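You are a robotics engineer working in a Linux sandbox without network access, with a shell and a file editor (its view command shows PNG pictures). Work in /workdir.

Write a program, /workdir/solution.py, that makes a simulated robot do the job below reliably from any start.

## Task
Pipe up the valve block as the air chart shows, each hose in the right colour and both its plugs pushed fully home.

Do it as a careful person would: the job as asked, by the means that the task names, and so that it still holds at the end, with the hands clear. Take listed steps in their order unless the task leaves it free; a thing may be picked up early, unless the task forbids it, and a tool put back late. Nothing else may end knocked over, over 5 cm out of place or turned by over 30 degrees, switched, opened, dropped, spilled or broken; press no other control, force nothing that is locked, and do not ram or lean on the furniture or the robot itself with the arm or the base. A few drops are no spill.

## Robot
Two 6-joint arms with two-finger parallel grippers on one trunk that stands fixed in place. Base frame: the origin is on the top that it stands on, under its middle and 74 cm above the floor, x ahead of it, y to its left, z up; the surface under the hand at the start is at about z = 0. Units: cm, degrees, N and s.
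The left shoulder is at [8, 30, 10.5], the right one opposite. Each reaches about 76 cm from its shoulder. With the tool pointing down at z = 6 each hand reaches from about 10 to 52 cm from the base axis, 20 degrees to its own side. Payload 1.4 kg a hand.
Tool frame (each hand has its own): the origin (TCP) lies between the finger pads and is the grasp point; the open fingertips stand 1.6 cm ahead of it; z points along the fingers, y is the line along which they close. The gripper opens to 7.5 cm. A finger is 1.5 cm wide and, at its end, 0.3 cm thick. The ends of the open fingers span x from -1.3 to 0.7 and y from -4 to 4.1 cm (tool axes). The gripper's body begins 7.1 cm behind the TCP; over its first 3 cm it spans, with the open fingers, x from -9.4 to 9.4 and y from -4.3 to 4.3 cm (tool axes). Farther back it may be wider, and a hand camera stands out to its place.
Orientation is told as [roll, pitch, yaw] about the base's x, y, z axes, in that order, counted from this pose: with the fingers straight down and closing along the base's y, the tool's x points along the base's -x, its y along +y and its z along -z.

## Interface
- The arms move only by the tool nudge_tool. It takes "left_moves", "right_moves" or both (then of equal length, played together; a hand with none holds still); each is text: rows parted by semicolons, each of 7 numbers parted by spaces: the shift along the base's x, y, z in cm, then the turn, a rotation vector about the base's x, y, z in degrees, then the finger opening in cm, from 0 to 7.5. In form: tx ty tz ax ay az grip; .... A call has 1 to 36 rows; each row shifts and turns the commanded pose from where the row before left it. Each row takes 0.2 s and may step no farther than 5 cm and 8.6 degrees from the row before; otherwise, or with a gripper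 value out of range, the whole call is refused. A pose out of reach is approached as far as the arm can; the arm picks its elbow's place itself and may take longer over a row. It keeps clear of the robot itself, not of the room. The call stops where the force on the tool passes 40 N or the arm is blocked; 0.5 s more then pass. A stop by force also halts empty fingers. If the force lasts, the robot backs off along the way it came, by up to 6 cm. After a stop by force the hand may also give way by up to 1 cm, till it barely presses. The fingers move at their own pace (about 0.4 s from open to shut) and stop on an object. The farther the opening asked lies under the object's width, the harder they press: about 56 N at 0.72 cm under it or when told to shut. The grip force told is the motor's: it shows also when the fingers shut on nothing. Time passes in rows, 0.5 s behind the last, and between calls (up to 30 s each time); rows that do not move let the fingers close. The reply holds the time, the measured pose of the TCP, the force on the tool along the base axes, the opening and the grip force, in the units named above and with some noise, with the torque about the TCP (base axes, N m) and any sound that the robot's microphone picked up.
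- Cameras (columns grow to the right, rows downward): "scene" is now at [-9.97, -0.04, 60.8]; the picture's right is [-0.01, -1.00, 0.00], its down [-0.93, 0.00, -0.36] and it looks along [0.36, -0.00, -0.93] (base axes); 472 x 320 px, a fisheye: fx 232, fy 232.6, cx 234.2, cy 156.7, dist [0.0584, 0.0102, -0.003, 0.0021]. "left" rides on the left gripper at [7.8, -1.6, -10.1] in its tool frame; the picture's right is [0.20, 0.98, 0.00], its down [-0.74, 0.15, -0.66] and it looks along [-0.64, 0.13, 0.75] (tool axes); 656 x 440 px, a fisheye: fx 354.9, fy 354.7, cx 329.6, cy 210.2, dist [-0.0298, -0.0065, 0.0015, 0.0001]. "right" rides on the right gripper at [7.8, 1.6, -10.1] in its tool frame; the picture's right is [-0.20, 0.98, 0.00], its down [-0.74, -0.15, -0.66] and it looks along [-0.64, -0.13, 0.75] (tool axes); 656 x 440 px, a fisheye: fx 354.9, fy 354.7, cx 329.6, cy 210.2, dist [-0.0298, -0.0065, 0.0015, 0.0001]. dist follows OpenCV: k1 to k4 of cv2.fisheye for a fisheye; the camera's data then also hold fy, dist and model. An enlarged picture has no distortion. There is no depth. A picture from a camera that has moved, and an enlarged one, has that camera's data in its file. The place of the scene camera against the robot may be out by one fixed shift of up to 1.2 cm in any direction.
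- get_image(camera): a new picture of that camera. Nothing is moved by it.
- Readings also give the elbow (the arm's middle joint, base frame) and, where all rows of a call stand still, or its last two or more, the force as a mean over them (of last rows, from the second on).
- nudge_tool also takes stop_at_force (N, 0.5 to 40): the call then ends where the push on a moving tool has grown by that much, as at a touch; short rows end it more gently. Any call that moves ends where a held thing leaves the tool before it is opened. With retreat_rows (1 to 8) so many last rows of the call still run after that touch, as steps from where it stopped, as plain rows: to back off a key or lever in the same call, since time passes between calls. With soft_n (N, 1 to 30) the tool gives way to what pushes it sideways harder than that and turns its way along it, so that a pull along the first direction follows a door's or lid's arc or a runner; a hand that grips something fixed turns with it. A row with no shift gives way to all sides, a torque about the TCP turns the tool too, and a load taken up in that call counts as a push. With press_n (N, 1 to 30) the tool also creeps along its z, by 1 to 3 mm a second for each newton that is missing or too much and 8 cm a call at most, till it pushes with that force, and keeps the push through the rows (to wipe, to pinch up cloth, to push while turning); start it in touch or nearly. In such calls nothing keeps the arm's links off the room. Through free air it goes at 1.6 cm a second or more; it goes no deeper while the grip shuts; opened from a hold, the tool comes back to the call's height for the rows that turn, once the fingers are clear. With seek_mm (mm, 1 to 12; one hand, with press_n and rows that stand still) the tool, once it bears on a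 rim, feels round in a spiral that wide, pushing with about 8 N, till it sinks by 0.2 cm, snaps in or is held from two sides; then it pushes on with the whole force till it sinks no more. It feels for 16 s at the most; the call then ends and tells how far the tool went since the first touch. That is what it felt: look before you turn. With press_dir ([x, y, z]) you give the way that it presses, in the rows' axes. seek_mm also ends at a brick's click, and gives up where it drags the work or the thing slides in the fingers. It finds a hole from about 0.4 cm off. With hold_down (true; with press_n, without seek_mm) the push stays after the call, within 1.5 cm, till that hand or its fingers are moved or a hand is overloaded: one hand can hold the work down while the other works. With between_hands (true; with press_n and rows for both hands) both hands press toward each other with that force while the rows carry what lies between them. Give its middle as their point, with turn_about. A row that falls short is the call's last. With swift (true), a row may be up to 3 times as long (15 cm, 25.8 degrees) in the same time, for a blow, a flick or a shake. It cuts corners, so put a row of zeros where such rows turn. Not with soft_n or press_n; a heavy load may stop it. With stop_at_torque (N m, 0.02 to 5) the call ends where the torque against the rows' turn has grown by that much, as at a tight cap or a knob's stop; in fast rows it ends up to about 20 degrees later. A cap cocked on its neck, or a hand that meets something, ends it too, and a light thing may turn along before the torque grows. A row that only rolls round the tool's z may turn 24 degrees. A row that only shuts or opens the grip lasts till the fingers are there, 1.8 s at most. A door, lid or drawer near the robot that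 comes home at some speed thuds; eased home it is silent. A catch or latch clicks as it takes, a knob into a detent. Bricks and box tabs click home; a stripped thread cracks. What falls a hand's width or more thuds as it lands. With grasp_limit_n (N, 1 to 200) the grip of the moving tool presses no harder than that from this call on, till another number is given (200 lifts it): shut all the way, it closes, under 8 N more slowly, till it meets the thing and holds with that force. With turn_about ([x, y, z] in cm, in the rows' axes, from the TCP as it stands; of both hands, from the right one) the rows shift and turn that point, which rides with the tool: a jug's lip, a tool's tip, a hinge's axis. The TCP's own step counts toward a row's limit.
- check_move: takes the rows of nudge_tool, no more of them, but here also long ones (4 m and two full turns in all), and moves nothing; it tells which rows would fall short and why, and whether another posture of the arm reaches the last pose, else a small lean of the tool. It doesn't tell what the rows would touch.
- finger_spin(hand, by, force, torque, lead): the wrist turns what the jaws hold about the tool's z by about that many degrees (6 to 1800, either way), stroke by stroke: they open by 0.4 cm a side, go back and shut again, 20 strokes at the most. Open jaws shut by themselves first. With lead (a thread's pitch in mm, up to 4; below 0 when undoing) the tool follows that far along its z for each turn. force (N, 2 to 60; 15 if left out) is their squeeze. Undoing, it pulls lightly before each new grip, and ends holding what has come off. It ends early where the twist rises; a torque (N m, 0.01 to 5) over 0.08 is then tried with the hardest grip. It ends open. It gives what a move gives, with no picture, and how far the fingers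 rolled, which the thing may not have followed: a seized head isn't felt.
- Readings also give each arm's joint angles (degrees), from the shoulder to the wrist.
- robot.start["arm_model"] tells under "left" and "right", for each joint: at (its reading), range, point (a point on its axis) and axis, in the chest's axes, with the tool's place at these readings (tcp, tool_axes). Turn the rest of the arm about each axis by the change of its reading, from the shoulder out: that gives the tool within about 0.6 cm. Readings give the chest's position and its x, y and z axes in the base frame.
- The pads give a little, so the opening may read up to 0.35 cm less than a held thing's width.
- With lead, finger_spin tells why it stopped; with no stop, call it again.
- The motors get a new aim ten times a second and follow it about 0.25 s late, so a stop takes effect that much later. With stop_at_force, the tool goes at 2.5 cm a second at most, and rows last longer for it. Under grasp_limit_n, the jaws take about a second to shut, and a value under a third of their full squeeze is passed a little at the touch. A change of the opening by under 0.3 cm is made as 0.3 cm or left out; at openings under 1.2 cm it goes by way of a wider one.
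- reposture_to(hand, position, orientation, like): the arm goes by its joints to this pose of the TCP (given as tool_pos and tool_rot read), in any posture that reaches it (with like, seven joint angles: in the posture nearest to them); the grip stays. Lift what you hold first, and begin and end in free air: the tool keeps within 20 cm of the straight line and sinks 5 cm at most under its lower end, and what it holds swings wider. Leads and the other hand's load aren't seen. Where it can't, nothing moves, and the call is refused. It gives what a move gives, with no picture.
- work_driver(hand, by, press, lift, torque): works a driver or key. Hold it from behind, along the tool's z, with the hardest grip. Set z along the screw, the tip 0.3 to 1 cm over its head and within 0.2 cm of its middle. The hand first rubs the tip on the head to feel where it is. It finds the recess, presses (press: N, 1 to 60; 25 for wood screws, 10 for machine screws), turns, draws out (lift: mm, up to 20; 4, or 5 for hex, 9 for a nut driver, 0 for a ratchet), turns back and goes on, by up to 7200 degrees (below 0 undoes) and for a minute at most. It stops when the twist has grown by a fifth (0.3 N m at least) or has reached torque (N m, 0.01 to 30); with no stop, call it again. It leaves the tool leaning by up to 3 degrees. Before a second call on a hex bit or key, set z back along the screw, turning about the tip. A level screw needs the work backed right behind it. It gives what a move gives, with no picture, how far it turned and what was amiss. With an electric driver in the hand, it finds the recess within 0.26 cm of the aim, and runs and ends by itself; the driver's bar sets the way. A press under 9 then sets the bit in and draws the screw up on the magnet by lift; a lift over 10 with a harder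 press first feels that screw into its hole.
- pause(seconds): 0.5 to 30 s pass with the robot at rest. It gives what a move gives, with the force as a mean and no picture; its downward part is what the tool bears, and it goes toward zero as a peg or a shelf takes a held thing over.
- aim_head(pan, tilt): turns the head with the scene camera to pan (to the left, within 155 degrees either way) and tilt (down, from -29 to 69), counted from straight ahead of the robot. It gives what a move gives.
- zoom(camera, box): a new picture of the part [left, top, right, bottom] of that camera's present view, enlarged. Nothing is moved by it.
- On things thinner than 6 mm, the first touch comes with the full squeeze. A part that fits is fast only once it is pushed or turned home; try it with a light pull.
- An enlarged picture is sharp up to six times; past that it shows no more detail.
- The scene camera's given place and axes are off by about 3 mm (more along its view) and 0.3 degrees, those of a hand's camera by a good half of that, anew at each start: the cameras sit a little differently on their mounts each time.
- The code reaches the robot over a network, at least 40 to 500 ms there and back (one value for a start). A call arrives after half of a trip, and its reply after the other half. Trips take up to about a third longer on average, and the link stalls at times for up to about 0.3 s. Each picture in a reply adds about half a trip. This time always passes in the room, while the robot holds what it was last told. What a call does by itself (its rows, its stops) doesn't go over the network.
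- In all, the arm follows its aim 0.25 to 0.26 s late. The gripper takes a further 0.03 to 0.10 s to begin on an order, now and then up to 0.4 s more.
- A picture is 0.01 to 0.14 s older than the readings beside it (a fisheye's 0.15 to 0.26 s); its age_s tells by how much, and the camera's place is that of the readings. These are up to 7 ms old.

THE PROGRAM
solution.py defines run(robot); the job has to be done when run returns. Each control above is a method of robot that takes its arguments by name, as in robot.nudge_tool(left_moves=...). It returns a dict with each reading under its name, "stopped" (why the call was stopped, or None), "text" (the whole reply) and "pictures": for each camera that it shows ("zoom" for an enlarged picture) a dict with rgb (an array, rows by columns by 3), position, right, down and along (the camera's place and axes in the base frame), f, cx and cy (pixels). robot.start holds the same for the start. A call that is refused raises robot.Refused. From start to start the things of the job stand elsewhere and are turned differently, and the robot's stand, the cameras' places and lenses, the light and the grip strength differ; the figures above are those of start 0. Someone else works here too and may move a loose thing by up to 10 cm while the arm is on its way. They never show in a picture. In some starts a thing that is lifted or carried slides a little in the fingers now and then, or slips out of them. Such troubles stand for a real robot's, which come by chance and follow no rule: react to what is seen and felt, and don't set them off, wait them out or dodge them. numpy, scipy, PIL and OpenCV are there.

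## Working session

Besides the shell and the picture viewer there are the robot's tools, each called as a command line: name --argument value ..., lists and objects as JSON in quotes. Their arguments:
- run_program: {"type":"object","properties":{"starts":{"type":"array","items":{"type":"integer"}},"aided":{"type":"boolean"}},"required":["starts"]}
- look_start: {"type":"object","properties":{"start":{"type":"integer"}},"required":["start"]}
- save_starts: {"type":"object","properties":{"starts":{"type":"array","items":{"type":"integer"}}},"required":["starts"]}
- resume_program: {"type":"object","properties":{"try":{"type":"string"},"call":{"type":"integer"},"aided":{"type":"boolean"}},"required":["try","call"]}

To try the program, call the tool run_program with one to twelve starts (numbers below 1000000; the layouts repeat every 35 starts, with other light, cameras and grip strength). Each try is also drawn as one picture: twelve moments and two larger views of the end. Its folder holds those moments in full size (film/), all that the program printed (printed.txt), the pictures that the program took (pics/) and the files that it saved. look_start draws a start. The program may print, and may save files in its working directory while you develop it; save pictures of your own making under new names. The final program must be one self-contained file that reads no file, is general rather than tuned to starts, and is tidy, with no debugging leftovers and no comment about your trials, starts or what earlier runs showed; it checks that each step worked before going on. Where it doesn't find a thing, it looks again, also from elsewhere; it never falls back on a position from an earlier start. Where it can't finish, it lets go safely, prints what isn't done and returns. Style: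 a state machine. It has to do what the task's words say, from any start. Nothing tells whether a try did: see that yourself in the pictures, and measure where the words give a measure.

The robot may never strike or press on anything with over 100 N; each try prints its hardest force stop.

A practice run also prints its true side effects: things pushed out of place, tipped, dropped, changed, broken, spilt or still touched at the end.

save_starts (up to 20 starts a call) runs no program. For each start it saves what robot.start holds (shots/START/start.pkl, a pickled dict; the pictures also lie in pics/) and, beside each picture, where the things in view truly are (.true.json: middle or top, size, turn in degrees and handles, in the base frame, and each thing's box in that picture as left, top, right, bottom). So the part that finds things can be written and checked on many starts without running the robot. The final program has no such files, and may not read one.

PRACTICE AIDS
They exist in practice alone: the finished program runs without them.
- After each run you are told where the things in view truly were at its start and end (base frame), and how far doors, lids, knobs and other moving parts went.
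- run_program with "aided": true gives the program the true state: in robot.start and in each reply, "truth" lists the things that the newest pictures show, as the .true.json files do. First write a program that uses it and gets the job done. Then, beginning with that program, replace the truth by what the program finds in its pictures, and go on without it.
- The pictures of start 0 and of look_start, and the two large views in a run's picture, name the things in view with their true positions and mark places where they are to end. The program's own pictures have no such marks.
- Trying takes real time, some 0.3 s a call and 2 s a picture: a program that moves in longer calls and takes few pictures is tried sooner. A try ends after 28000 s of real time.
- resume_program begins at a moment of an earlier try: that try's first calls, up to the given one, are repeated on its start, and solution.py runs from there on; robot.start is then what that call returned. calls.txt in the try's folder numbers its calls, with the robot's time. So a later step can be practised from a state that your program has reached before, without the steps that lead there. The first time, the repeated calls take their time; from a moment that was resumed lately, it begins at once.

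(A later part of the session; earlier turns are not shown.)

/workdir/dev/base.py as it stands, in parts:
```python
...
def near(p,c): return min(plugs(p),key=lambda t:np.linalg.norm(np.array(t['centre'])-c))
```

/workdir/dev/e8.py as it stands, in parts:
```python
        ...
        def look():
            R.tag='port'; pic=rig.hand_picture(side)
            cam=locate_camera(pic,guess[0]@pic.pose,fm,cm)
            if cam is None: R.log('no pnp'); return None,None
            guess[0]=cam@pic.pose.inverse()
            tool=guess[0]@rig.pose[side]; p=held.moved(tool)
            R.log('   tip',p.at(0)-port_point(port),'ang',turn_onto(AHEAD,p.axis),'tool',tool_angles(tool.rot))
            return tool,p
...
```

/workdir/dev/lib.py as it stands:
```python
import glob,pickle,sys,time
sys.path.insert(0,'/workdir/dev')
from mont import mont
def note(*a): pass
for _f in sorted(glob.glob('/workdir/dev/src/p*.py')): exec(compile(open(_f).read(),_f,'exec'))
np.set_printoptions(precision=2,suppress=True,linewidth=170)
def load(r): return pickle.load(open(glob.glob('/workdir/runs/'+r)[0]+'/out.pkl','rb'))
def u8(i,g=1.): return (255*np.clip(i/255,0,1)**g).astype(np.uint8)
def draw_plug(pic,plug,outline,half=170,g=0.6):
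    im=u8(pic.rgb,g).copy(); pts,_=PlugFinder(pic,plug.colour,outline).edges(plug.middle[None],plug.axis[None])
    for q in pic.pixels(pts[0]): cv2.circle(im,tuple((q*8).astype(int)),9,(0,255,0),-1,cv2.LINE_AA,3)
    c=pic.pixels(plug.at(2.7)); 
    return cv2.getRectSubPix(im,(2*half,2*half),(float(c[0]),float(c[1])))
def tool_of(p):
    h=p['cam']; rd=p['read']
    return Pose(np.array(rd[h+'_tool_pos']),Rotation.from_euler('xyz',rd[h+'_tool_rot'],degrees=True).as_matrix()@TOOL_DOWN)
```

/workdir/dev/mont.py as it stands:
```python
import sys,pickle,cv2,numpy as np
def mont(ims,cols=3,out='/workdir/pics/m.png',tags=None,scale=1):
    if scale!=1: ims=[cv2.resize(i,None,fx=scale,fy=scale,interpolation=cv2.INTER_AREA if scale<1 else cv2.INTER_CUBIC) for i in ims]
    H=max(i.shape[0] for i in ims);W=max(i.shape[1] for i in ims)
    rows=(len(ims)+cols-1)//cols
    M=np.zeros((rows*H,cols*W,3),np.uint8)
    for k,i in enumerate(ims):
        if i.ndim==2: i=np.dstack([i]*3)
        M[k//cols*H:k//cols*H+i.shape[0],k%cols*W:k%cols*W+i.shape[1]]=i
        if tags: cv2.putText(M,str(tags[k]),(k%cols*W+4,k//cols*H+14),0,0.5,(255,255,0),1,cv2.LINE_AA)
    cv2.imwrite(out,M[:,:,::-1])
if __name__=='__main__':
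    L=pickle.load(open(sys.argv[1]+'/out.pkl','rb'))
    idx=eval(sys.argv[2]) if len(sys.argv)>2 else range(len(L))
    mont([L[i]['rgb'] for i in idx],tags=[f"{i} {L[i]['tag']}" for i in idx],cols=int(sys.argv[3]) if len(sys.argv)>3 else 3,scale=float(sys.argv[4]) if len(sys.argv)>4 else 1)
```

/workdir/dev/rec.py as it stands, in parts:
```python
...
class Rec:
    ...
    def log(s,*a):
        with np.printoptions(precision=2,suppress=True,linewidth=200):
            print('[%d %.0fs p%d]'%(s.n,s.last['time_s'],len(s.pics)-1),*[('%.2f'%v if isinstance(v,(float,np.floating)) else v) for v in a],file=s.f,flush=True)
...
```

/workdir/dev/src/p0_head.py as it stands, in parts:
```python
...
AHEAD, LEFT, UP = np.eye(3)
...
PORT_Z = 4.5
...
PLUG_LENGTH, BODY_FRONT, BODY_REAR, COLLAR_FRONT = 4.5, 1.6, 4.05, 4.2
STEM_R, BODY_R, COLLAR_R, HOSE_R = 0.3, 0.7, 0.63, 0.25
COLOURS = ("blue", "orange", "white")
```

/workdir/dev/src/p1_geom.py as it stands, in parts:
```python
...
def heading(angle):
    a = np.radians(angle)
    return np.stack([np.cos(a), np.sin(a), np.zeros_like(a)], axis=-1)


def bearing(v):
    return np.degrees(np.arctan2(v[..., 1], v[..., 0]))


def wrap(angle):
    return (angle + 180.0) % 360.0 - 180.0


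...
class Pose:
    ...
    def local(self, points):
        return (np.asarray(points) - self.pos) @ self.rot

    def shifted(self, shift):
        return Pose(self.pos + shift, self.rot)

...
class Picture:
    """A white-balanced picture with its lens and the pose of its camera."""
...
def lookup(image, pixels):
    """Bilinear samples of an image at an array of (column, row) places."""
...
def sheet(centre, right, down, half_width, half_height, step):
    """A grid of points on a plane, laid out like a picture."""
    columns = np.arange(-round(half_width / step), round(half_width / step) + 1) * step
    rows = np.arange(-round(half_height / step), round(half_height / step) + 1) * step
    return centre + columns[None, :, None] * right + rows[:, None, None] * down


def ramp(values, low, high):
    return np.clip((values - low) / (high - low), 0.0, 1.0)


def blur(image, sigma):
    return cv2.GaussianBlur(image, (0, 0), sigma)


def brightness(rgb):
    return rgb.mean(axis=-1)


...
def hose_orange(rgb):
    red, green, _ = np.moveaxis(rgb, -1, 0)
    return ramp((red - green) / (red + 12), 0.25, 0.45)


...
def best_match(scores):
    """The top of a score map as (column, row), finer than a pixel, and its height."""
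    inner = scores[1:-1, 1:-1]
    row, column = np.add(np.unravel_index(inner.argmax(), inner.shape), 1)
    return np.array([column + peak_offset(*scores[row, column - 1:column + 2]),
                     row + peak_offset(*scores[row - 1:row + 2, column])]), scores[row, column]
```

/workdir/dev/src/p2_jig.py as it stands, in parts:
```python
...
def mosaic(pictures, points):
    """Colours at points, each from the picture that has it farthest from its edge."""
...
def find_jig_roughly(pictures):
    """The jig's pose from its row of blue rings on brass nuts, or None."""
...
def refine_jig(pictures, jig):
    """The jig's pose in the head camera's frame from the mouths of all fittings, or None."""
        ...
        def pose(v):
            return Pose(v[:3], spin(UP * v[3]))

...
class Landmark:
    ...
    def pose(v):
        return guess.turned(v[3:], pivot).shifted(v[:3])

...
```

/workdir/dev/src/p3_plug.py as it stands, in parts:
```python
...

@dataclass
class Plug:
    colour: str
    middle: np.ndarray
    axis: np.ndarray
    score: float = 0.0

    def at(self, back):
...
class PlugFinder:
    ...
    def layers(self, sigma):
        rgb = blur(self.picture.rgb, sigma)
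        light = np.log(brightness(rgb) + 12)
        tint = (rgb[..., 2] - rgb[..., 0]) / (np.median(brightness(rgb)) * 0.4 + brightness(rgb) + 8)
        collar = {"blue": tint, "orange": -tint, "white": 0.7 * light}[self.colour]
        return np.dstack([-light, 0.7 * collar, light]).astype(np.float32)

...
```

```bash
cd /workdir/dev; git init -q . 2>/dev/null; mv src/p4_rig.py src/p6_rig.py; cat > src/p4_table.py <<'EOF'


# ---------------------------------------------------------------- hoses on the table

MAP_STEP, MAP_Z = 0.1, 0.6
DARK = len(COLOURS)
TRACE_STEP = 0.6
SAG_LENGTH = 13.0


def disc(radius):
    return cv2.getStructuringElement(cv2.MORPH_ELLIPSE, (2 * round(radius / MAP_STEP) + 1,) * 2)


class TableMap:
    """Pictures laid flat on the table, as one layer for each hose colour and one for dark bodies."""

    def __init__(self, pictures, centre, half_x, half_y):
        self.eye = pictures[0].pose.pos
        self.points = sheet(np.array([*centre[:2], MAP_Z]), LEFT, AHEAD, half_y, half_x, MAP_STEP)
        rgb = blur(mosaic(pictures, self.points), 0.8)
        grey = brightness(rgb)
        light = grey / (cv2.medianBlur(np.clip(grey, 0, 255).astype(np.uint8), 61) + 1.0)
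        plain = ramp(np.ptp(rgb, axis=-1) / (rgb.max(axis=-1) + 12), 0.35, 0.15)
        blue = ramp((rgb[..., 2] - rgb[..., 0]) / (rgb[..., 2] + 12), 0.2, 0.45)
        ridge = cv2.morphologyEx(np.log(grey + 10), cv2.MORPH_TOPHAT, disc(0.7))
        self.totes = cv2.morphologyEx((blur(blue, 1.5) > 0.3).astype(np.uint8), cv2.MORPH_OPEN, disc(1.5))
        self.layers = np.dstack([blue, hose_orange(rgb), ramp(ridge, 0.08, 0.25) * ramp(light, 1.06, 1.22) * plain,
                                 ramp(light, 0.8, 0.55) * plain]).astype(np.float32)
        self.layers[cv2.dilate(self.totes | (grey < 1), disc(0.4)) > 0] = 0.0

    def at(self, points, layers=None):
        return lookup(self.layers if layers is None else layers, (points - self.points[0, 0])[..., 1::-1] / MAP_STEP)

    def flat(self, points):
        """Where points above the table show in the map."""
        return self.eye + (points - self.eye) * (self.eye[2] - MAP_Z) / (self.eye[2] - points[..., 2:])

    def raised(self, points, heights):
        return self.eye + (points - self.eye) * (self.eye[2] - heights[:, None]) / (self.eye[2] - MAP_Z)

    def offset_of(self, near, reach):
        """How far things in a smaller map seem moved against this one, and how well they agree."""
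        half_x, half_y = np.array(near.layers.shape[:2]) // 2 * MAP_STEP + reach
        around = self.at(sheet(near.points.mean(axis=(0, 1)), LEFT, AHEAD, half_y, half_x, MAP_STEP))
        weights = np.array([1, 1, 1, 0.6], np.float32)
        scores = cv2.matchTemplate(blur(around * weights, 3.5) + 0.004, blur(near.layers * weights, 3.5), cv2.TM_CCORR_NORMED)
        place, score = best_match(scores)
        shift = reach - place * MAP_STEP
        return shift[0] * LEFT + shift[1] * AHEAD, score


def find_loose_plugs(table, jig):
    """All that looks like a plug: a dark body with a collar and a hose of one colour behind it."""
    places = table.points[::2, ::2][blur(table.layers[..., DARK], 3.0)[::2, ::2] > 0.35]
    places = places[(jig.local(places)[:, 0] < 1.0) | (np.abs(jig.local(places)[:, 1] + 2.0) > 40.0)]
    axes = heading(np.arange(0.0, 360.0, 7.5))

    def sample(axis, backs, sides):
        offsets = (2.8 - np.array(backs))[:, None, None] * axis + np.array(sides)[:, None] * np.cross(UP, axis)
        return table.at(places[:, None, None] + offsets)

    scores = []
    for axis in axes:
        body = sample(axis, (1.8, 2.3, 2.8, 3.3, 3.8), (-0.45, 0, 0.45))
        body = (body[..., DARK] + 0.4 * body[..., :DARK].max(axis=-1)).mean(axis=(1, 2))
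        beside = sample(axis, (1.0, 2.0, 2.8, 3.6), (-1.25, 1.25))[..., DARK].mean(axis=(1, 2))
        collar = sample(axis, (4.35,), (-0.4, 0, 0.4))[..., :DARK].mean(axis=(1, 2))
        hose = sample(axis, (5.0, 5.6, 6.2, 6.8), (-0.15, 0.15))[..., :DARK].max(axis=2).mean(axis=1)
        scores.append((body * (1 - 0.6 * beside))[:, None] * np.sqrt(collar * hose))
    scores, plugs = np.array(scores), []
    while scores.size and scores.max() > 0.3:
        turn, place, colour = np.unravel_index(scores.argmax(), scores.shape)
        middle = places[place] + (2.8 - PLUG_LENGTH / 2) * axes[turn]
        plugs.append(Plug(COLOURS[colour], np.append(middle[:2], BODY_R), axes[turn], scores.max()))
        offsets = places - places[place]
        along = np.clip(offsets @ axes[turn], -1.0, 1.0)
        scores[:, np.linalg.norm(offsets - along[:, None] * axes[turn], axis=1) < 1.1] = 0.0
    return plugs


class Trace:
    """A beam search along all ways that a hose may take from one of its plugs."""

    def __init__(self, table, plug):
        self.table, self.plug = table, plug
        own = table.layers[..., COLOURS.index(plug.colour)]
        self.own = blur(own, 1.0) / 0.9
        self.evidence = np.clip(np.maximum(self.own, 0.45 * table.layers.max(axis=-1)), 0, 1)
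        self.stages = []
        points, angles = table.flat(plug.at(PLUG_LENGTH))[None], np.array([bearing(-plug.axis)])
        costs, turns = np.zeros(1), np.arange(-24.0, 24.1, 6.0)
        for _ in range(round((HOSE_LENGTH[plug.colour] + 9.0) / TRACE_STEP)):
            parents = np.repeat(np.arange(len(costs)), len(turns))
            angles = (angles[:, None] + turns).ravel()
            steps = TRACE_STEP * heading(angles)
            points = points[parents] + steps
            seen = (table.at(points, self.evidence) + table.at(points - steps / 2, self.evidence)) / 2
            costs = (costs[:, None] + (turns / 17.0) ** 2).ravel() + 1.5 * (1 - seen)
            order = np.argsort(costs)
            cells = np.rint(np.column_stack([points[order, :2] / 0.25, angles[order] / 6.0])) @ [1e7, 1e4, 1.0]
            keep = order[np.sort(np.unique(cells, return_index=True)[1])[:900]]
            points, angles, costs = points[keep], angles[keep], costs[keep]
            self.stages.append((points, angles, costs, parents[keep]))

    def path(self, stage, index):
        points = []
        for stage_points, _, _, parents in self.stages[stage::-1]:
            points.append(stage_points[index])
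            index = parents[index]
        return np.array(points[::-1])

    def lifted(self, path, other):
        """The path in space: a hose sags from a fitting down to the table."""
        along = TRACE_STEP * np.arange(1, len(path) + 1)
        heights = np.full(len(path), MAP_Z)
        for plug, distance in ((self.plug, along), (other, along[::-1])):
            if plug is not None and plug.port is not None:
                heights = np.maximum(heights, PORT_Z * np.cos(np.pi / 2 * np.minimum(distance / (SAG_LENGTH + 3.0), 1)))
        return self.table.raised(path, heights)

    def to(self, other):
        """The cost and the path of the best way to another plug."""
        end, angle = self.table.flat(other.at(PLUG_LENGTH)), bearing(other.axis)
        length = HOSE_LENGTH[other.colour] + 1.5 * sum(plug.port is not None for plug in (self.plug, other))
        totals = [costs + np.minimum(np.linalg.norm(points - end, axis=1) / 0.5, 20.0) ** 2 + (wrap(angles - angle) / 20.0) ** 2
                  + (((stage + 1) * TRACE_STEP - length) / 1.5) ** 2
                  for stage, (points, angles, costs, _) in enumerate(self.stages)]
        stage = int(np.argmin([total.min() for total in totals]))
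        return totals[stage].min(), self.lifted(self.path(stage, totals[stage].argmin()), other)

    def open_ended(self):
        """The path as far as the hose can be seen."""
        path = self.path(round(HOSE_LENGTH[self.plug.colour] / TRACE_STEP), 0)
        gain = np.cumsum(np.minimum(self.table.at(path, self.own), 1.0) - 0.5)
        return self.lifted(path[:gain.argmax() + 1], None)


@dataclass
class Hose:
    """A hose from its first plug to its second, which is None where it could not be seen."""
    plugs: list
    path: np.ndarray
    doubt: float = 0.0
    sure: bool = True

    def same_as(self, other):
        return None not in self.plugs + other.plugs and all(
            min(np.linalg.norm(plug.middle - twin.middle) for twin in other.plugs) < 2.5 for plug in self.plugs)


def groupings(items, count):
    """All ways to pick up to `count` pairs or single ones from a list."""
    if not items or not count:
        return [[]]
    first, rest = items[0], items[1:]
    ways = groupings(rest, count)
    for second in rest + [None]:
        ways += [[(first, second)] + way for way in groupings([item for item in rest if item != second], count - 1)]
    return ways


def find_hoses(table, plugs, count, earlier):
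    """Joins the plugs of one colour into `count` hoses. A hose that has not moved keeps the
    credit it had in the `earlier` look. Returns the hoses and all that were considered."""
    traces = [Trace(table, plug) for plug in plugs]
    hoses, costs = {}, {}
    for i, trace in enumerate(traces):
        hoses[i, None] = Hose([plugs[i], None], trace.open_ended(), sure=False)
        costs[i, None] = 70.0 - len(hoses[i, None].path) * TRACE_STEP / 2
        for j in range(i + 1, len(plugs)):
            costs[i, j], path = trace.to(plugs[j])
            hoses[i, j] = Hose([plugs[i], plugs[j]], path)

    def cost(way):
        used = {index for pair in way for index in pair}
        unused = sum(200.0 if plug.port is not None else 25.0 * plug.score for i, plug in enumerate(plugs) if i not in used)
        doubts = [old.doubt for pair in way for old in earlier if old.same_as(hoses[pair])]
        return sum(costs[pair] for pair in way) + 66.0 * (count - len(way)) + unused + min(doubts + [10.0])

    ways = sorted(((cost(way), way) for way in groupings(list(range(len(plugs))), count)), key=lambda item: item[0])
    lowest, best = ways[0]
    for pair, hose in hoses.items():
        hose.doubt = min(total for total, way in ways if pair in way) - lowest
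        hose.sure &= min(total for total, way in ways if pair not in way) - lowest > 5.0
    find_hoses.debug = [(round(float(total), 1), way) for total, way in ways[:3]], costs  # DEV
    return [hoses[pair] for pair in best], list(hoses.values())
EOF
python - <<'EOF'
import re
p='/workdir/dev/src/p3_plug.py'; s=open(p).read()
s=s.replace('''@dataclass
class Plug:
    colour: str
    middle: np.ndarray
    axis: np.ndarray
    score: float = 0.0
''','''@dataclass(eq=False)
class Plug:
    colour: str
    middle: np.ndarray
    axis: np.ndarray
    score: float = 0.0
    port: int = None
''')
open(p,'w').write(s+'\n')
p='/workdir/dev/src/p0_head.py'; s=open(p).read()
s=s.replace('COLOURS = ("blue", "orange", "white")\n','COLOURS = ("blue", "orange", "white")\nHOSE_LENGTH = {"blue": 33.8, "orange": 33.8, "white": 45.0}\nHOME_DEPTH = 1.58\n')
open(p,'w').write(s)
EOF
cat >> lib.py <<'EOF'
def true_plugs(truth):
    out=[]
    for k,t in enumerate(truth):
        if 'plug' in t['name']: out.append((t['name'].split()[0],np.array(t['centre'])))
    return out
def draw_map(table,pics,hoses=(),plugs=()):
    im=u8(mosaic(pics,table.points),0.8).copy()
    px=lambda p:tuple((((table.flat(np.asarray(p))-table.points[0,0])[1::-1]/MAP_STEP)*8).astype(int))
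    for k,h in enumerate(hoses):
        for q in h.path: cv2.circle(im,px(q),12,[(0,255,0),(255,0,255),(0,255,255),(255,255,0),(255,0,0)][k%5],-1,cv2.LINE_AA,3)
    for p in plugs:
        cv2.line(im,px(p.at(0)),px(p.at(4.5)),(255,0,0),1,cv2.LINE_AA,3); cv2.circle(im,px(p.at(0)),20,(255,0,0),-1,cv2.LINE_AA,3)
    return np.ascontiguousarray(im[::-1,::-1])
EOF
cat > t17.py <<'EOF'
from lib import *
ims=[]
for s in eval(sys.argv[1]):
    L=load('009_start%d'%s); g=Picture(L[0]).gains; P=[Picture(p,g) for p in L[1:4]]
    t0=time.time()
    jig=find_jig_roughly(P); jig=refine_jig([Picture(p,g) for p in L[4:7]],jig)
    for p in P: p.pose=p.pose.shifted(UP*(PORT_Z-jig.pos[2]))
    t1=time.time()
    table=TableMap(P,np.array([22,2,0]),23,64); t2=time.time()
    plugs=find_loose_plugs(table,jig); t3=time.time()
    T=true_plugs(L[0]['truth'])
    d=[min(((p.middle-c)[:2] for col,c in T if col==p.colour),key=np.linalg.norm) for p in plugs]
    m=np.median(d,axis=0)
    print(s,'shift',m,' '.join('%s%.2f/%.1f'%(p.colour[0],p.score,np.linalg.norm(e-m)) for p,e in zip(plugs,d)))
    H=[]
    for col,n in zip(COLOURS,(2,2,1)):
        h,_=find_hoses(table,[p for p in plugs if p.colour==col][:6],n,[]); H+=h
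        print('     ',col,find_hoses.debug[0],[round(float(find_hoses.debug[1][q]),1) for q in find_hoses.debug[0][0][1]],[len(x.path)*0.6 for x in h])
    ims.append(cv2.resize(draw_map(table,P,H,plugs),None,fx=0.7,fy=0.7,interpolation=cv2.INTER_AREA))
print(t1-t0,t2-t1,t3-t2,time.time()-t3)
mont(ims,2)
EOF
python t17.py "[0,1,2,3,5,6,7,8,9,10,12,14]"
```

```text
0 shift [-0.8   0.35] b1.00/0.6 b1.00/0.3 o0.99/0.0 o0.99/0.2 b0.98/0.2 o0.98/0.2 b0.96/0.6 w0.96/0.2 w0.93/0.2 o0.90/0.2 w0.43/26.3 w0.38/22.9 o0.36/2.2 b0.33/1.4
      blue [(22.8, [(0, 1), (2, 3)]), (39.1, [(0, 1), (2, 4)]), (97.6, [(0, 1), (2, None)])] [2.3, 2.1] [34.199999999999996, 34.199999999999996]
      orange [(24.3, [(0, 1), (2, 3)]), (39.5, [(0, 1), (2, 4)]), (97.9, [(0, 1), (2, None)])] [3.5, 1.9] [34.199999999999996, 34.199999999999996]
      white [(42.1, [(0, 1)]), (100.6, [(0, None)]), (101.4, [(1, None)])] [11.8] [45.6]
1 shift [0.71 0.15] b1.00/0.2 b0.98/0.5 b0.97/0.4 o0.97/0.5 o0.95/0.3 b0.94/0.2 w0.94/0.5 o0.93/0.2 o0.90/0.2 w0.86/0.1 w0.48/20.2 o0.42/2.0 w0.41/20.4 b0.35/1.7 b0.33/2.2 o0.31/15.2
      blue [(33.2, [(0, 1), (2, 3)]), (49.6, [(0, 1), (3, 4)]), (49.8, [(0, 1), (2, 5)])] [4.0, 2.1] [34.199999999999996, 34.199999999999996]
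      orange [(35.3, [(0, 2), (1, 3)]), (49.8, [(0, 2), (3, 4)]), (76.9, [(0, 1), (3, 4)])] [2.5, 4.7] [34.199999999999996, 34.199999999999996]
      white [(38.6, [(0, 1)]), (101.2, [(0, None)]), (103.1, [(1, None)])] [6.1] [45.6]
2 shift [-0.37  0.05] o1.00/0.1 b1.00/0.7 b0.97/0.1 b0.96/0.3 o0.96/0.2 b0.96/0.9 o0.94/0.3 w0.93/0.4 o0.92/0.5 w0.92/0.0 w0.45/13.1 w0.42/24.9 b0.33/1.3 b0.31/2.5 w0.31/14.0
      blue [(30.5, [(0, 2), (1, 3)]), (46.6, [(0, 2), (1, 4)]), (48.4, [(0, 5), (1, 3)])] [2.2, 2.3] [34.199999999999996, 34.199999999999996]
      orange [(15.4, [(0, 2), (1, 3)]), (88.8, [(0, 2), (1, None)]), (88.9, [(0, None), (1, 3)])] [2.8, 2.6] [34.199999999999996, 34.199999999999996]
      white [(46.5, [(0, 1)]), (109.5, [(0, None)]), (109.7, [(1, None)])] [7.2] [45.6]
3 shift [ 0.1  -0.55] o1.00/0.2 b0.99/0.4 b0.98/0.3 o0.97/0.4 o0.97/0.1 o0.96/0.0 b0.95/0.4 b0.93/0.2 w0.93/0.3 w0.90/0.2 w0.42/26.7 b0.33/1.9 o0.33/16.5 w0.32/16.3
      blue [(23.4, [(0, 1), (2, 3)]), (39.4, [(0, 1), (3, 4)]), (97.0, [(0, 1), (2, None)])] [2.5, 2.6] [34.199999999999996, 34.199999999999996]
      orange [(25.8, [(0, 2), (1, 3)]), (97.7, [(0, None), (1, 3)]), (98.5, [(1, 3), (2, None)])] [5.1, 2.5] [34.199999999999996, 34.199999999999996]
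      white [(36.9, [(0, 1)]), (98.3, [(0, None)]), (98.9, [(1, None)])] [8.4] [45.6]
5 shift [ 0.83 -0.55] b1.00/0.4 o1.00/0.2 b0.99/0.2 o0.98/0.3 o0.97/0.4 b0.95/0.5 b0.95/0.1 w0.90/0.3 w0.85/0.4 o0.59/0.0 b0.33/1.6 b0.32/2.3 w0.31/20.1
      blue [(30.8, [(0, 1), (2, 3)]), (47.4, [(0, 1), (3, 4)]), (48.2, [(0, 1), (2, 5)])] [2.7, 2.0] [34.199999999999996, 34.199999999999996]
      orange [(17.8, [(0, 3), (1, 2)]), (80.1, [(0, None), (1, 2)]), (90.4, [(1, 2), (3, None)])] [5.2, 2.5] [34.199999999999996, 34.199999999999996]
      white [(26.8, [(0, 1)]), (86.1, [(0, None)]), (87.5, [(1, None)])] [9.0] [45.6]
6 shift [-0.7   0.45] b0.99/0.2 o0.99/0.6 b0.99/0.3 b0.97/0.2 o0.96/0.4 o0.92/0.4 o0.91/0.3 w0.90/0.2 w0.78/0.4 b0.66/0.4 b0.51/1.3 w0.47/25.3 w0.45/15.2 b0.40/10.1 b0.38/12.8 b0.32/3.1 w0.30/1.8
      blue [(36.0, [(0, 3), (1, 2)]), (39.7, [(0, 4), (1, 2)]), (66.5, [(0, 3), (2, 4)])] [1.6, 1.6] [34.199999999999996, 34.199999999999996]
      orange [(15.3, [(0, 3), (1, 2)]), (88.3, [(0, None), (1, 2)]), (88.7, [(0, 3), (1, None)])] [2.7, 2.5] [34.199999999999996, 34.199999999999996]
      white [(47.2, [(0, 1)]), (59.4, [(0, 4)]), (107.3, [(0, None)])] [6.5] [45.6]
7 shift [0.2  0.75] b0.99/0.1 b0.99/0.4 w0.99/0.1 o0.99/0.3 b0.97/0.0 w0.95/0.3 o0.95/0.1 b0.94/0.4 o0.93/0.3 o0.79/0.2 w0.46/20.5 w0.41/20.2 b0.33/2.0
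      blue [(21.9, [(0, 3), (1, 2)]), (39.0, [(0, 4), (1, 2)]), (96.8, [(0, None), (1, 2)])] [1.5, 2.0] [34.199999999999996, 34.199999999999996]
      orange [(15.9, [(0, 1), (2, 3)]), (85.6, [(0, 1), (2, None)]), (89.0, [(0, 1), (3, None)])] [2.9, 3.0] [34.199999999999996, 34.199999999999996]
      white [(45.1, [(0, 1)]), (102.8, [(0, None)]), (103.7, [(1, None)])] [13.3] [45.6]
8 shift [-0.47 -0.15] b1.00/0.0 o0.99/0.4 b0.99/0.3 o0.99/0.2 b0.98/0.2 o0.96/0.0 w0.95/0.3 o0.94/0.2 w0.89/0.4 b0.85/0.0 o0.45/8.7 o0.44/11.3 w0.41/18.8 b0.40/17.0 b0.34/2.4 b0.33/1.9 b0.31/3.9
      blue [(33.5, [(0, 2), (1, 3)]), (51.6, [(0, 2), (3, 5)]), (105.6, [(0, 2), (1, None)])] [2.9, 2.0] [34.199999999999996, 34.199999999999996]
      orange [(37.5, [(0, 3), (1, 2)]), (88.9, [(0, 3), (2, 4)]), (101.4, [(0, 3), (2, 5)])] [2.5, 2.7] [34.199999999999996, 34.199999999999996]
      white [(29.9, [(0, 1)]), (89.7, [(0, None)]), (91.4, [(1, None)])] [9.6] [45.6]
9 shift [ 0.03 -0.23] b1.00/0.2 o1.00/0.2 w0.97/0.2 b0.96/0.9 b0.95/0.4 o0.95/0.6 o0.94/0.3 w0.86/0.2 o0.74/0.5 b0.67/0.1 w0.48/20.4 w0.42/38.8 w0.40/33.0 o0.37/2.0 w0.33/2.1
      blue [(19.2, [(0, 1), (2, 3)]), (82.8, [(0, 1), (2, None)]), (89.8, [(0, 1), (3, None)])] [3.1, 6.1] [34.8, 34.199999999999996]
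      orange [(24.7, [(0, 3), (1, 2)]), (73.0, [(0, 3), (2, 4)]), (80.6, [(0, 4), (1, 2)])] [2.6, 2.7] [34.199999999999996, 34.199999999999996]
      white [(63.5, [(0, 1)]), (78.0, [(0, 5)]), (119.3, [(0, None)])] [12.9] [45.6]
10 shift [0.01 1.25] b1.00/0.2 o0.98/0.2 b0.98/0.0 o0.97/0.2 o0.97/0.1 b0.97/0.7 b0.94/0.6 o0.94/0.3 w0.92/0.4 w0.90/0.2 w0.44/15.2 b0.33/1.5 w0.32/2.1 b0.32/1.5
      blue [(30.6, [(0, 3), (1, 2)]), (47.1, [(0, 4), (1, 2)]), (47.3, [(0, 3), (1, 5)])] [1.8, 2.7] [34.199999999999996, 34.199999999999996]
      orange [(14.8, [(0, 3), (1, 2)]), (69.9, [(0, 1), (2, 3)]), (88.6, [(0, None), (1, 2)])] [2.5, 2.3] [34.199999999999996, 33.6]
      white [(35.6, [(0, 1)]), (51.3, [(0, 3)]), (98.5, [(0, None)])] [6.7] [45.6]
12 shift [0.66 1.1 ] o0.99/0.4 o0.99/0.6 b0.98/0.6 b0.97/0.6 b0.95/0.1 o0.92/0.4 b0.92/0.4 w0.90/0.5 w0.85/0.3 o0.83/0.3 w0.56/20.3 w0.55/19.0 w0.36/14.3 w0.35/14.7 w0.35/20.6 b0.32/1.7 w0.32/19.7 b0.31/2.0
      blue [(30.7, [(0, 3), (1, 2)]), (47.9, [(0, 3), (2, 4)]), (48.6, [(1, 2), (3, 5)])] [2.7, 2.4] [34.199999999999996, 34.199999999999996]
      orange [(15.5, [(0, 2), (1, 3)]), (80.6, [(0, 3), (1, 2)]), (86.4, [(0, 2), (1, None)])] [2.7, 2.8] [34.199999999999996, 34.199999999999996]
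      white [(65.0, [(0, 1)]), (123.9, [(0, None)]), (125.4, [(1, None)])] [9.4] [45.6]
14 shift [-0.57 -0.39] o1.00/0.3 b0.99/0.5 o0.97/0.4 b0.96/0.2 b0.95/0.2 w0.94/0.6 b0.93/0.2 o0.93/0.2 w0.89/0.1 b0.62/6.6 b0.39/4.1 w0.39/2.2 o0.38/7.6 b0.35/11.1 b0.35/2.1 w0.33/24.3 b0.33/2.0 b0.33/8.5
      blue [(38.0, [(0, 2), (1, 3)]), (58.1, [(0, 2), (1, 5)]), (76.9, [(0, 3), (1, 5)])] [1.5, 1.3] [34.199999999999996, 34.199999999999996]
      orange [(74.4, [(0, None), (1, 2)]), (76.4, [(0, 3), (1, 2)]), (90.4, [(1, 2), (3, None)])] [52.9, 1.9] [34.199999999999996, 34.199999999999996]
      white [(36.7, [(0, 1)]), (50.4, [(0, 2)]), (97.5, [(0, None)])] [8.7] [45.6]
0.18768095970153809 0.3189525604248047 0.571713924407959 2.4817423820495605
```

View /workdir/pics/m.png

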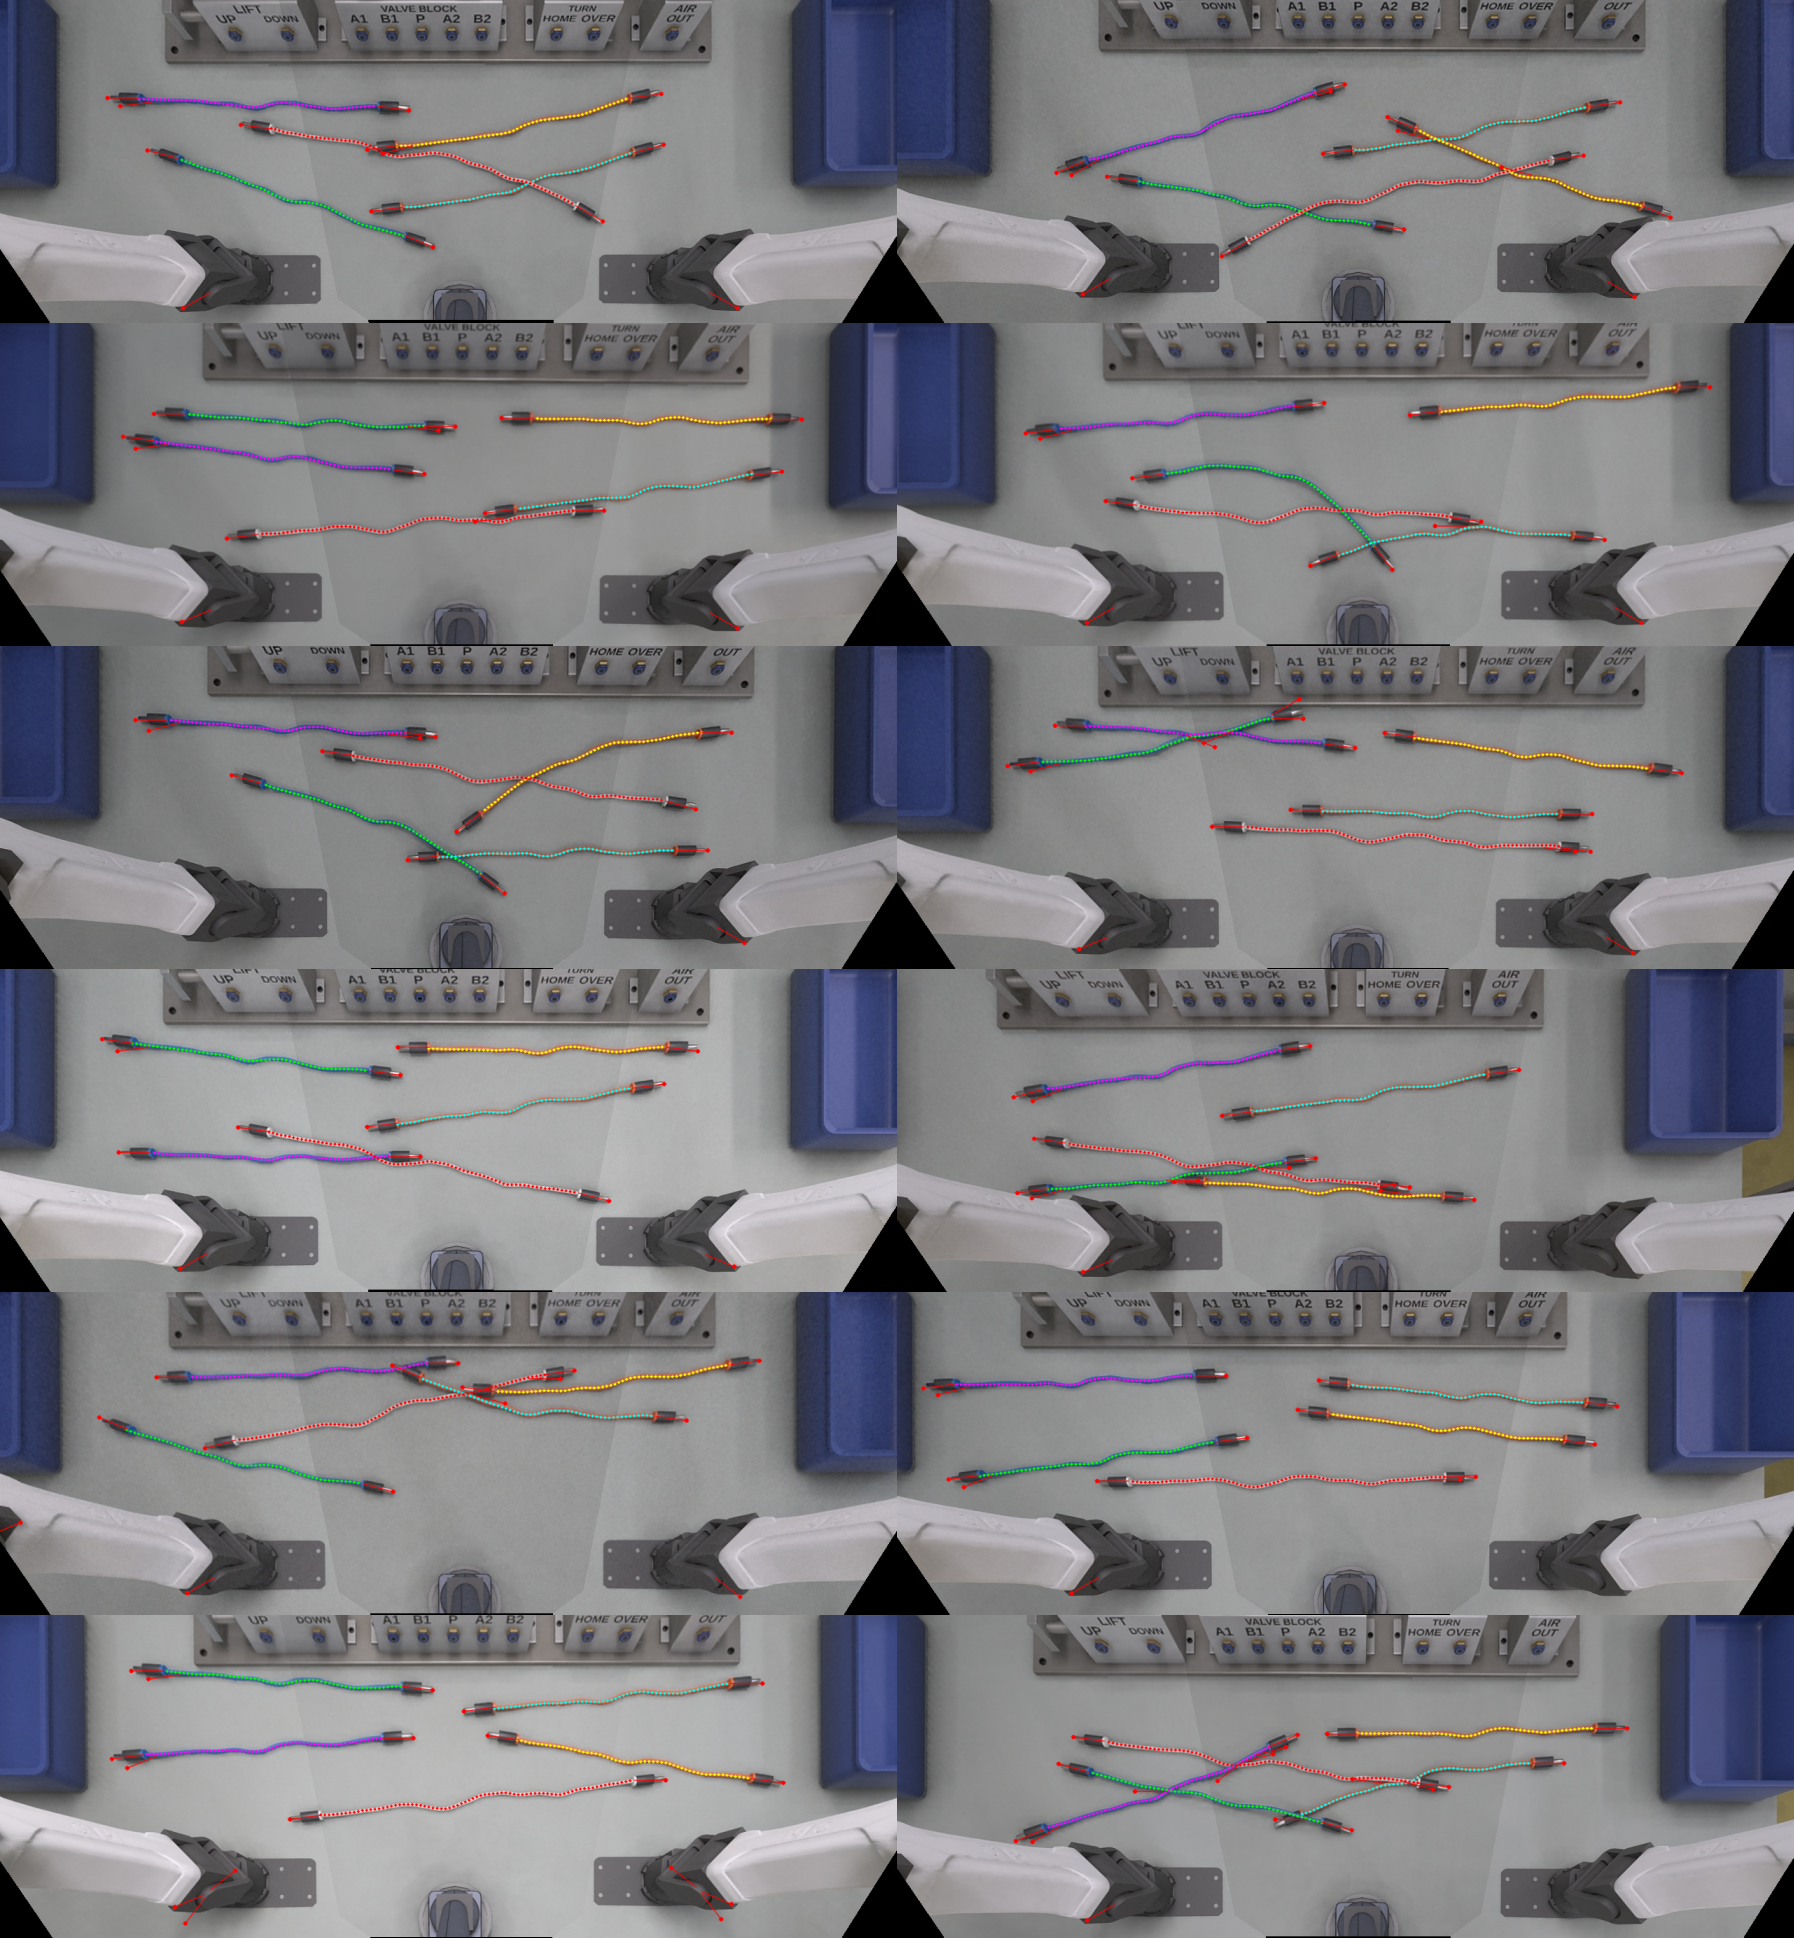

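```bash
cd /workdir/dev; grep -h TRUE ../runs/011_start*/log.txt; grep -h PLUG ../runs/011_start*/log.txt; cat > t18.py <<'EOF'
from lib import *
ims=[]
for s in (0,2,6):
    L=load('011_start%d'%s); g=Picture(L[0]).gains; P=[Picture(p,g) for p in L[-3:]]
    jig=find_jig_roughly([Picture(p,g) for p in L[1:4]]); jig=refine_jig([Picture(p,g) for p in L[4:7]],jig)
    pts=sheet(np.array([-2.0,-4,0.3]),-LEFT,-AHEAD,32,4,0.035)
    im=u8(mosaic(P,jig.place(pts)),0.7).copy()
    r=int(round((4+(-2.0+4.2-1.58))/0.035)); im[r,::4]=(0,255,0)
    ims.append(im)
    print([(c,p) for c,p in true_plugs(L[-1]['truth']) if p[2]>2])
mont(ims,1)
EOF
python t18.py
```

```text
[52 76s p25] TRUE [(array([36.3, 13. ,  4.5]), array([ 1.  , -0.05,  0.05]))]
[95 143s p43] TRUE [(array([36.8,  5. ,  4.5]), array([1., 0., 0.]))]
[131 205s p62] TRUE [(array([35.9, -3.1,  4.5]), array([1.  , 0.05, 0.05]))]
[52 76s p25] TRUE [(array([36.5,  8. ,  4.5]), array([ 1.  , -0.05,  0.  ]))]
[94 138s p43] TRUE []
[52 68s p25] TRUE [(array([36.8, 18. ,  4.5]), array([1., 0., 0.]))]
[104 142s p49] TRUE [(array([ 36.7, -18. ,   4.5]), array([1.  , 0.  , 0.05]))]
[140 196s p68] TRUE [(array([36.2, -0.1,  4.5]), array([1.  , 0.05, 0.05]))]
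[12 10s p8] PLUG blue hose plug left [30.4  9.3  0.7] -92.60 port 2
[53 76s p26] PLUG white hose plug left [27.7 28.8  0.7] 79.22 port 4
[96 143s p44] PLUG orange hose plug right [21.5  2.5  0.9] 115.35 port 6
[12 10s p8] PLUG blue hose plug left [30.3  3.1  0.7] -92.60 port 2
[53 76s p26] PLUG orange hose plug right [ 24.  -43.2   0.7] -82.23 port 7
[12 10s p8] PLUG blue hose plug left [28.7 47.4  0.6] 95.19 port 1
[53 68s p26] PLUG orange hose plug right [ 27.7 -43.8   0.7] -95.44 port 7
[105 142s p50] PLUG white hose plug right [19.7 18.2  0.7] 87.27 port 4
[('blue', array([36.3, 12.9,  4.5])), ('orange', array([35.9, -3.1,  4.5])), ('white', array([36.8,  5. ,  4.5]))]
[('blue', array([36.5,  8. ,  4.5]))]
[('blue', array([36.8, 18. ,  4.5])), ('orange', array([ 36.7, -18. ,   4.5])), ('white', array([36.2, -0.1,  4.5]))]
```

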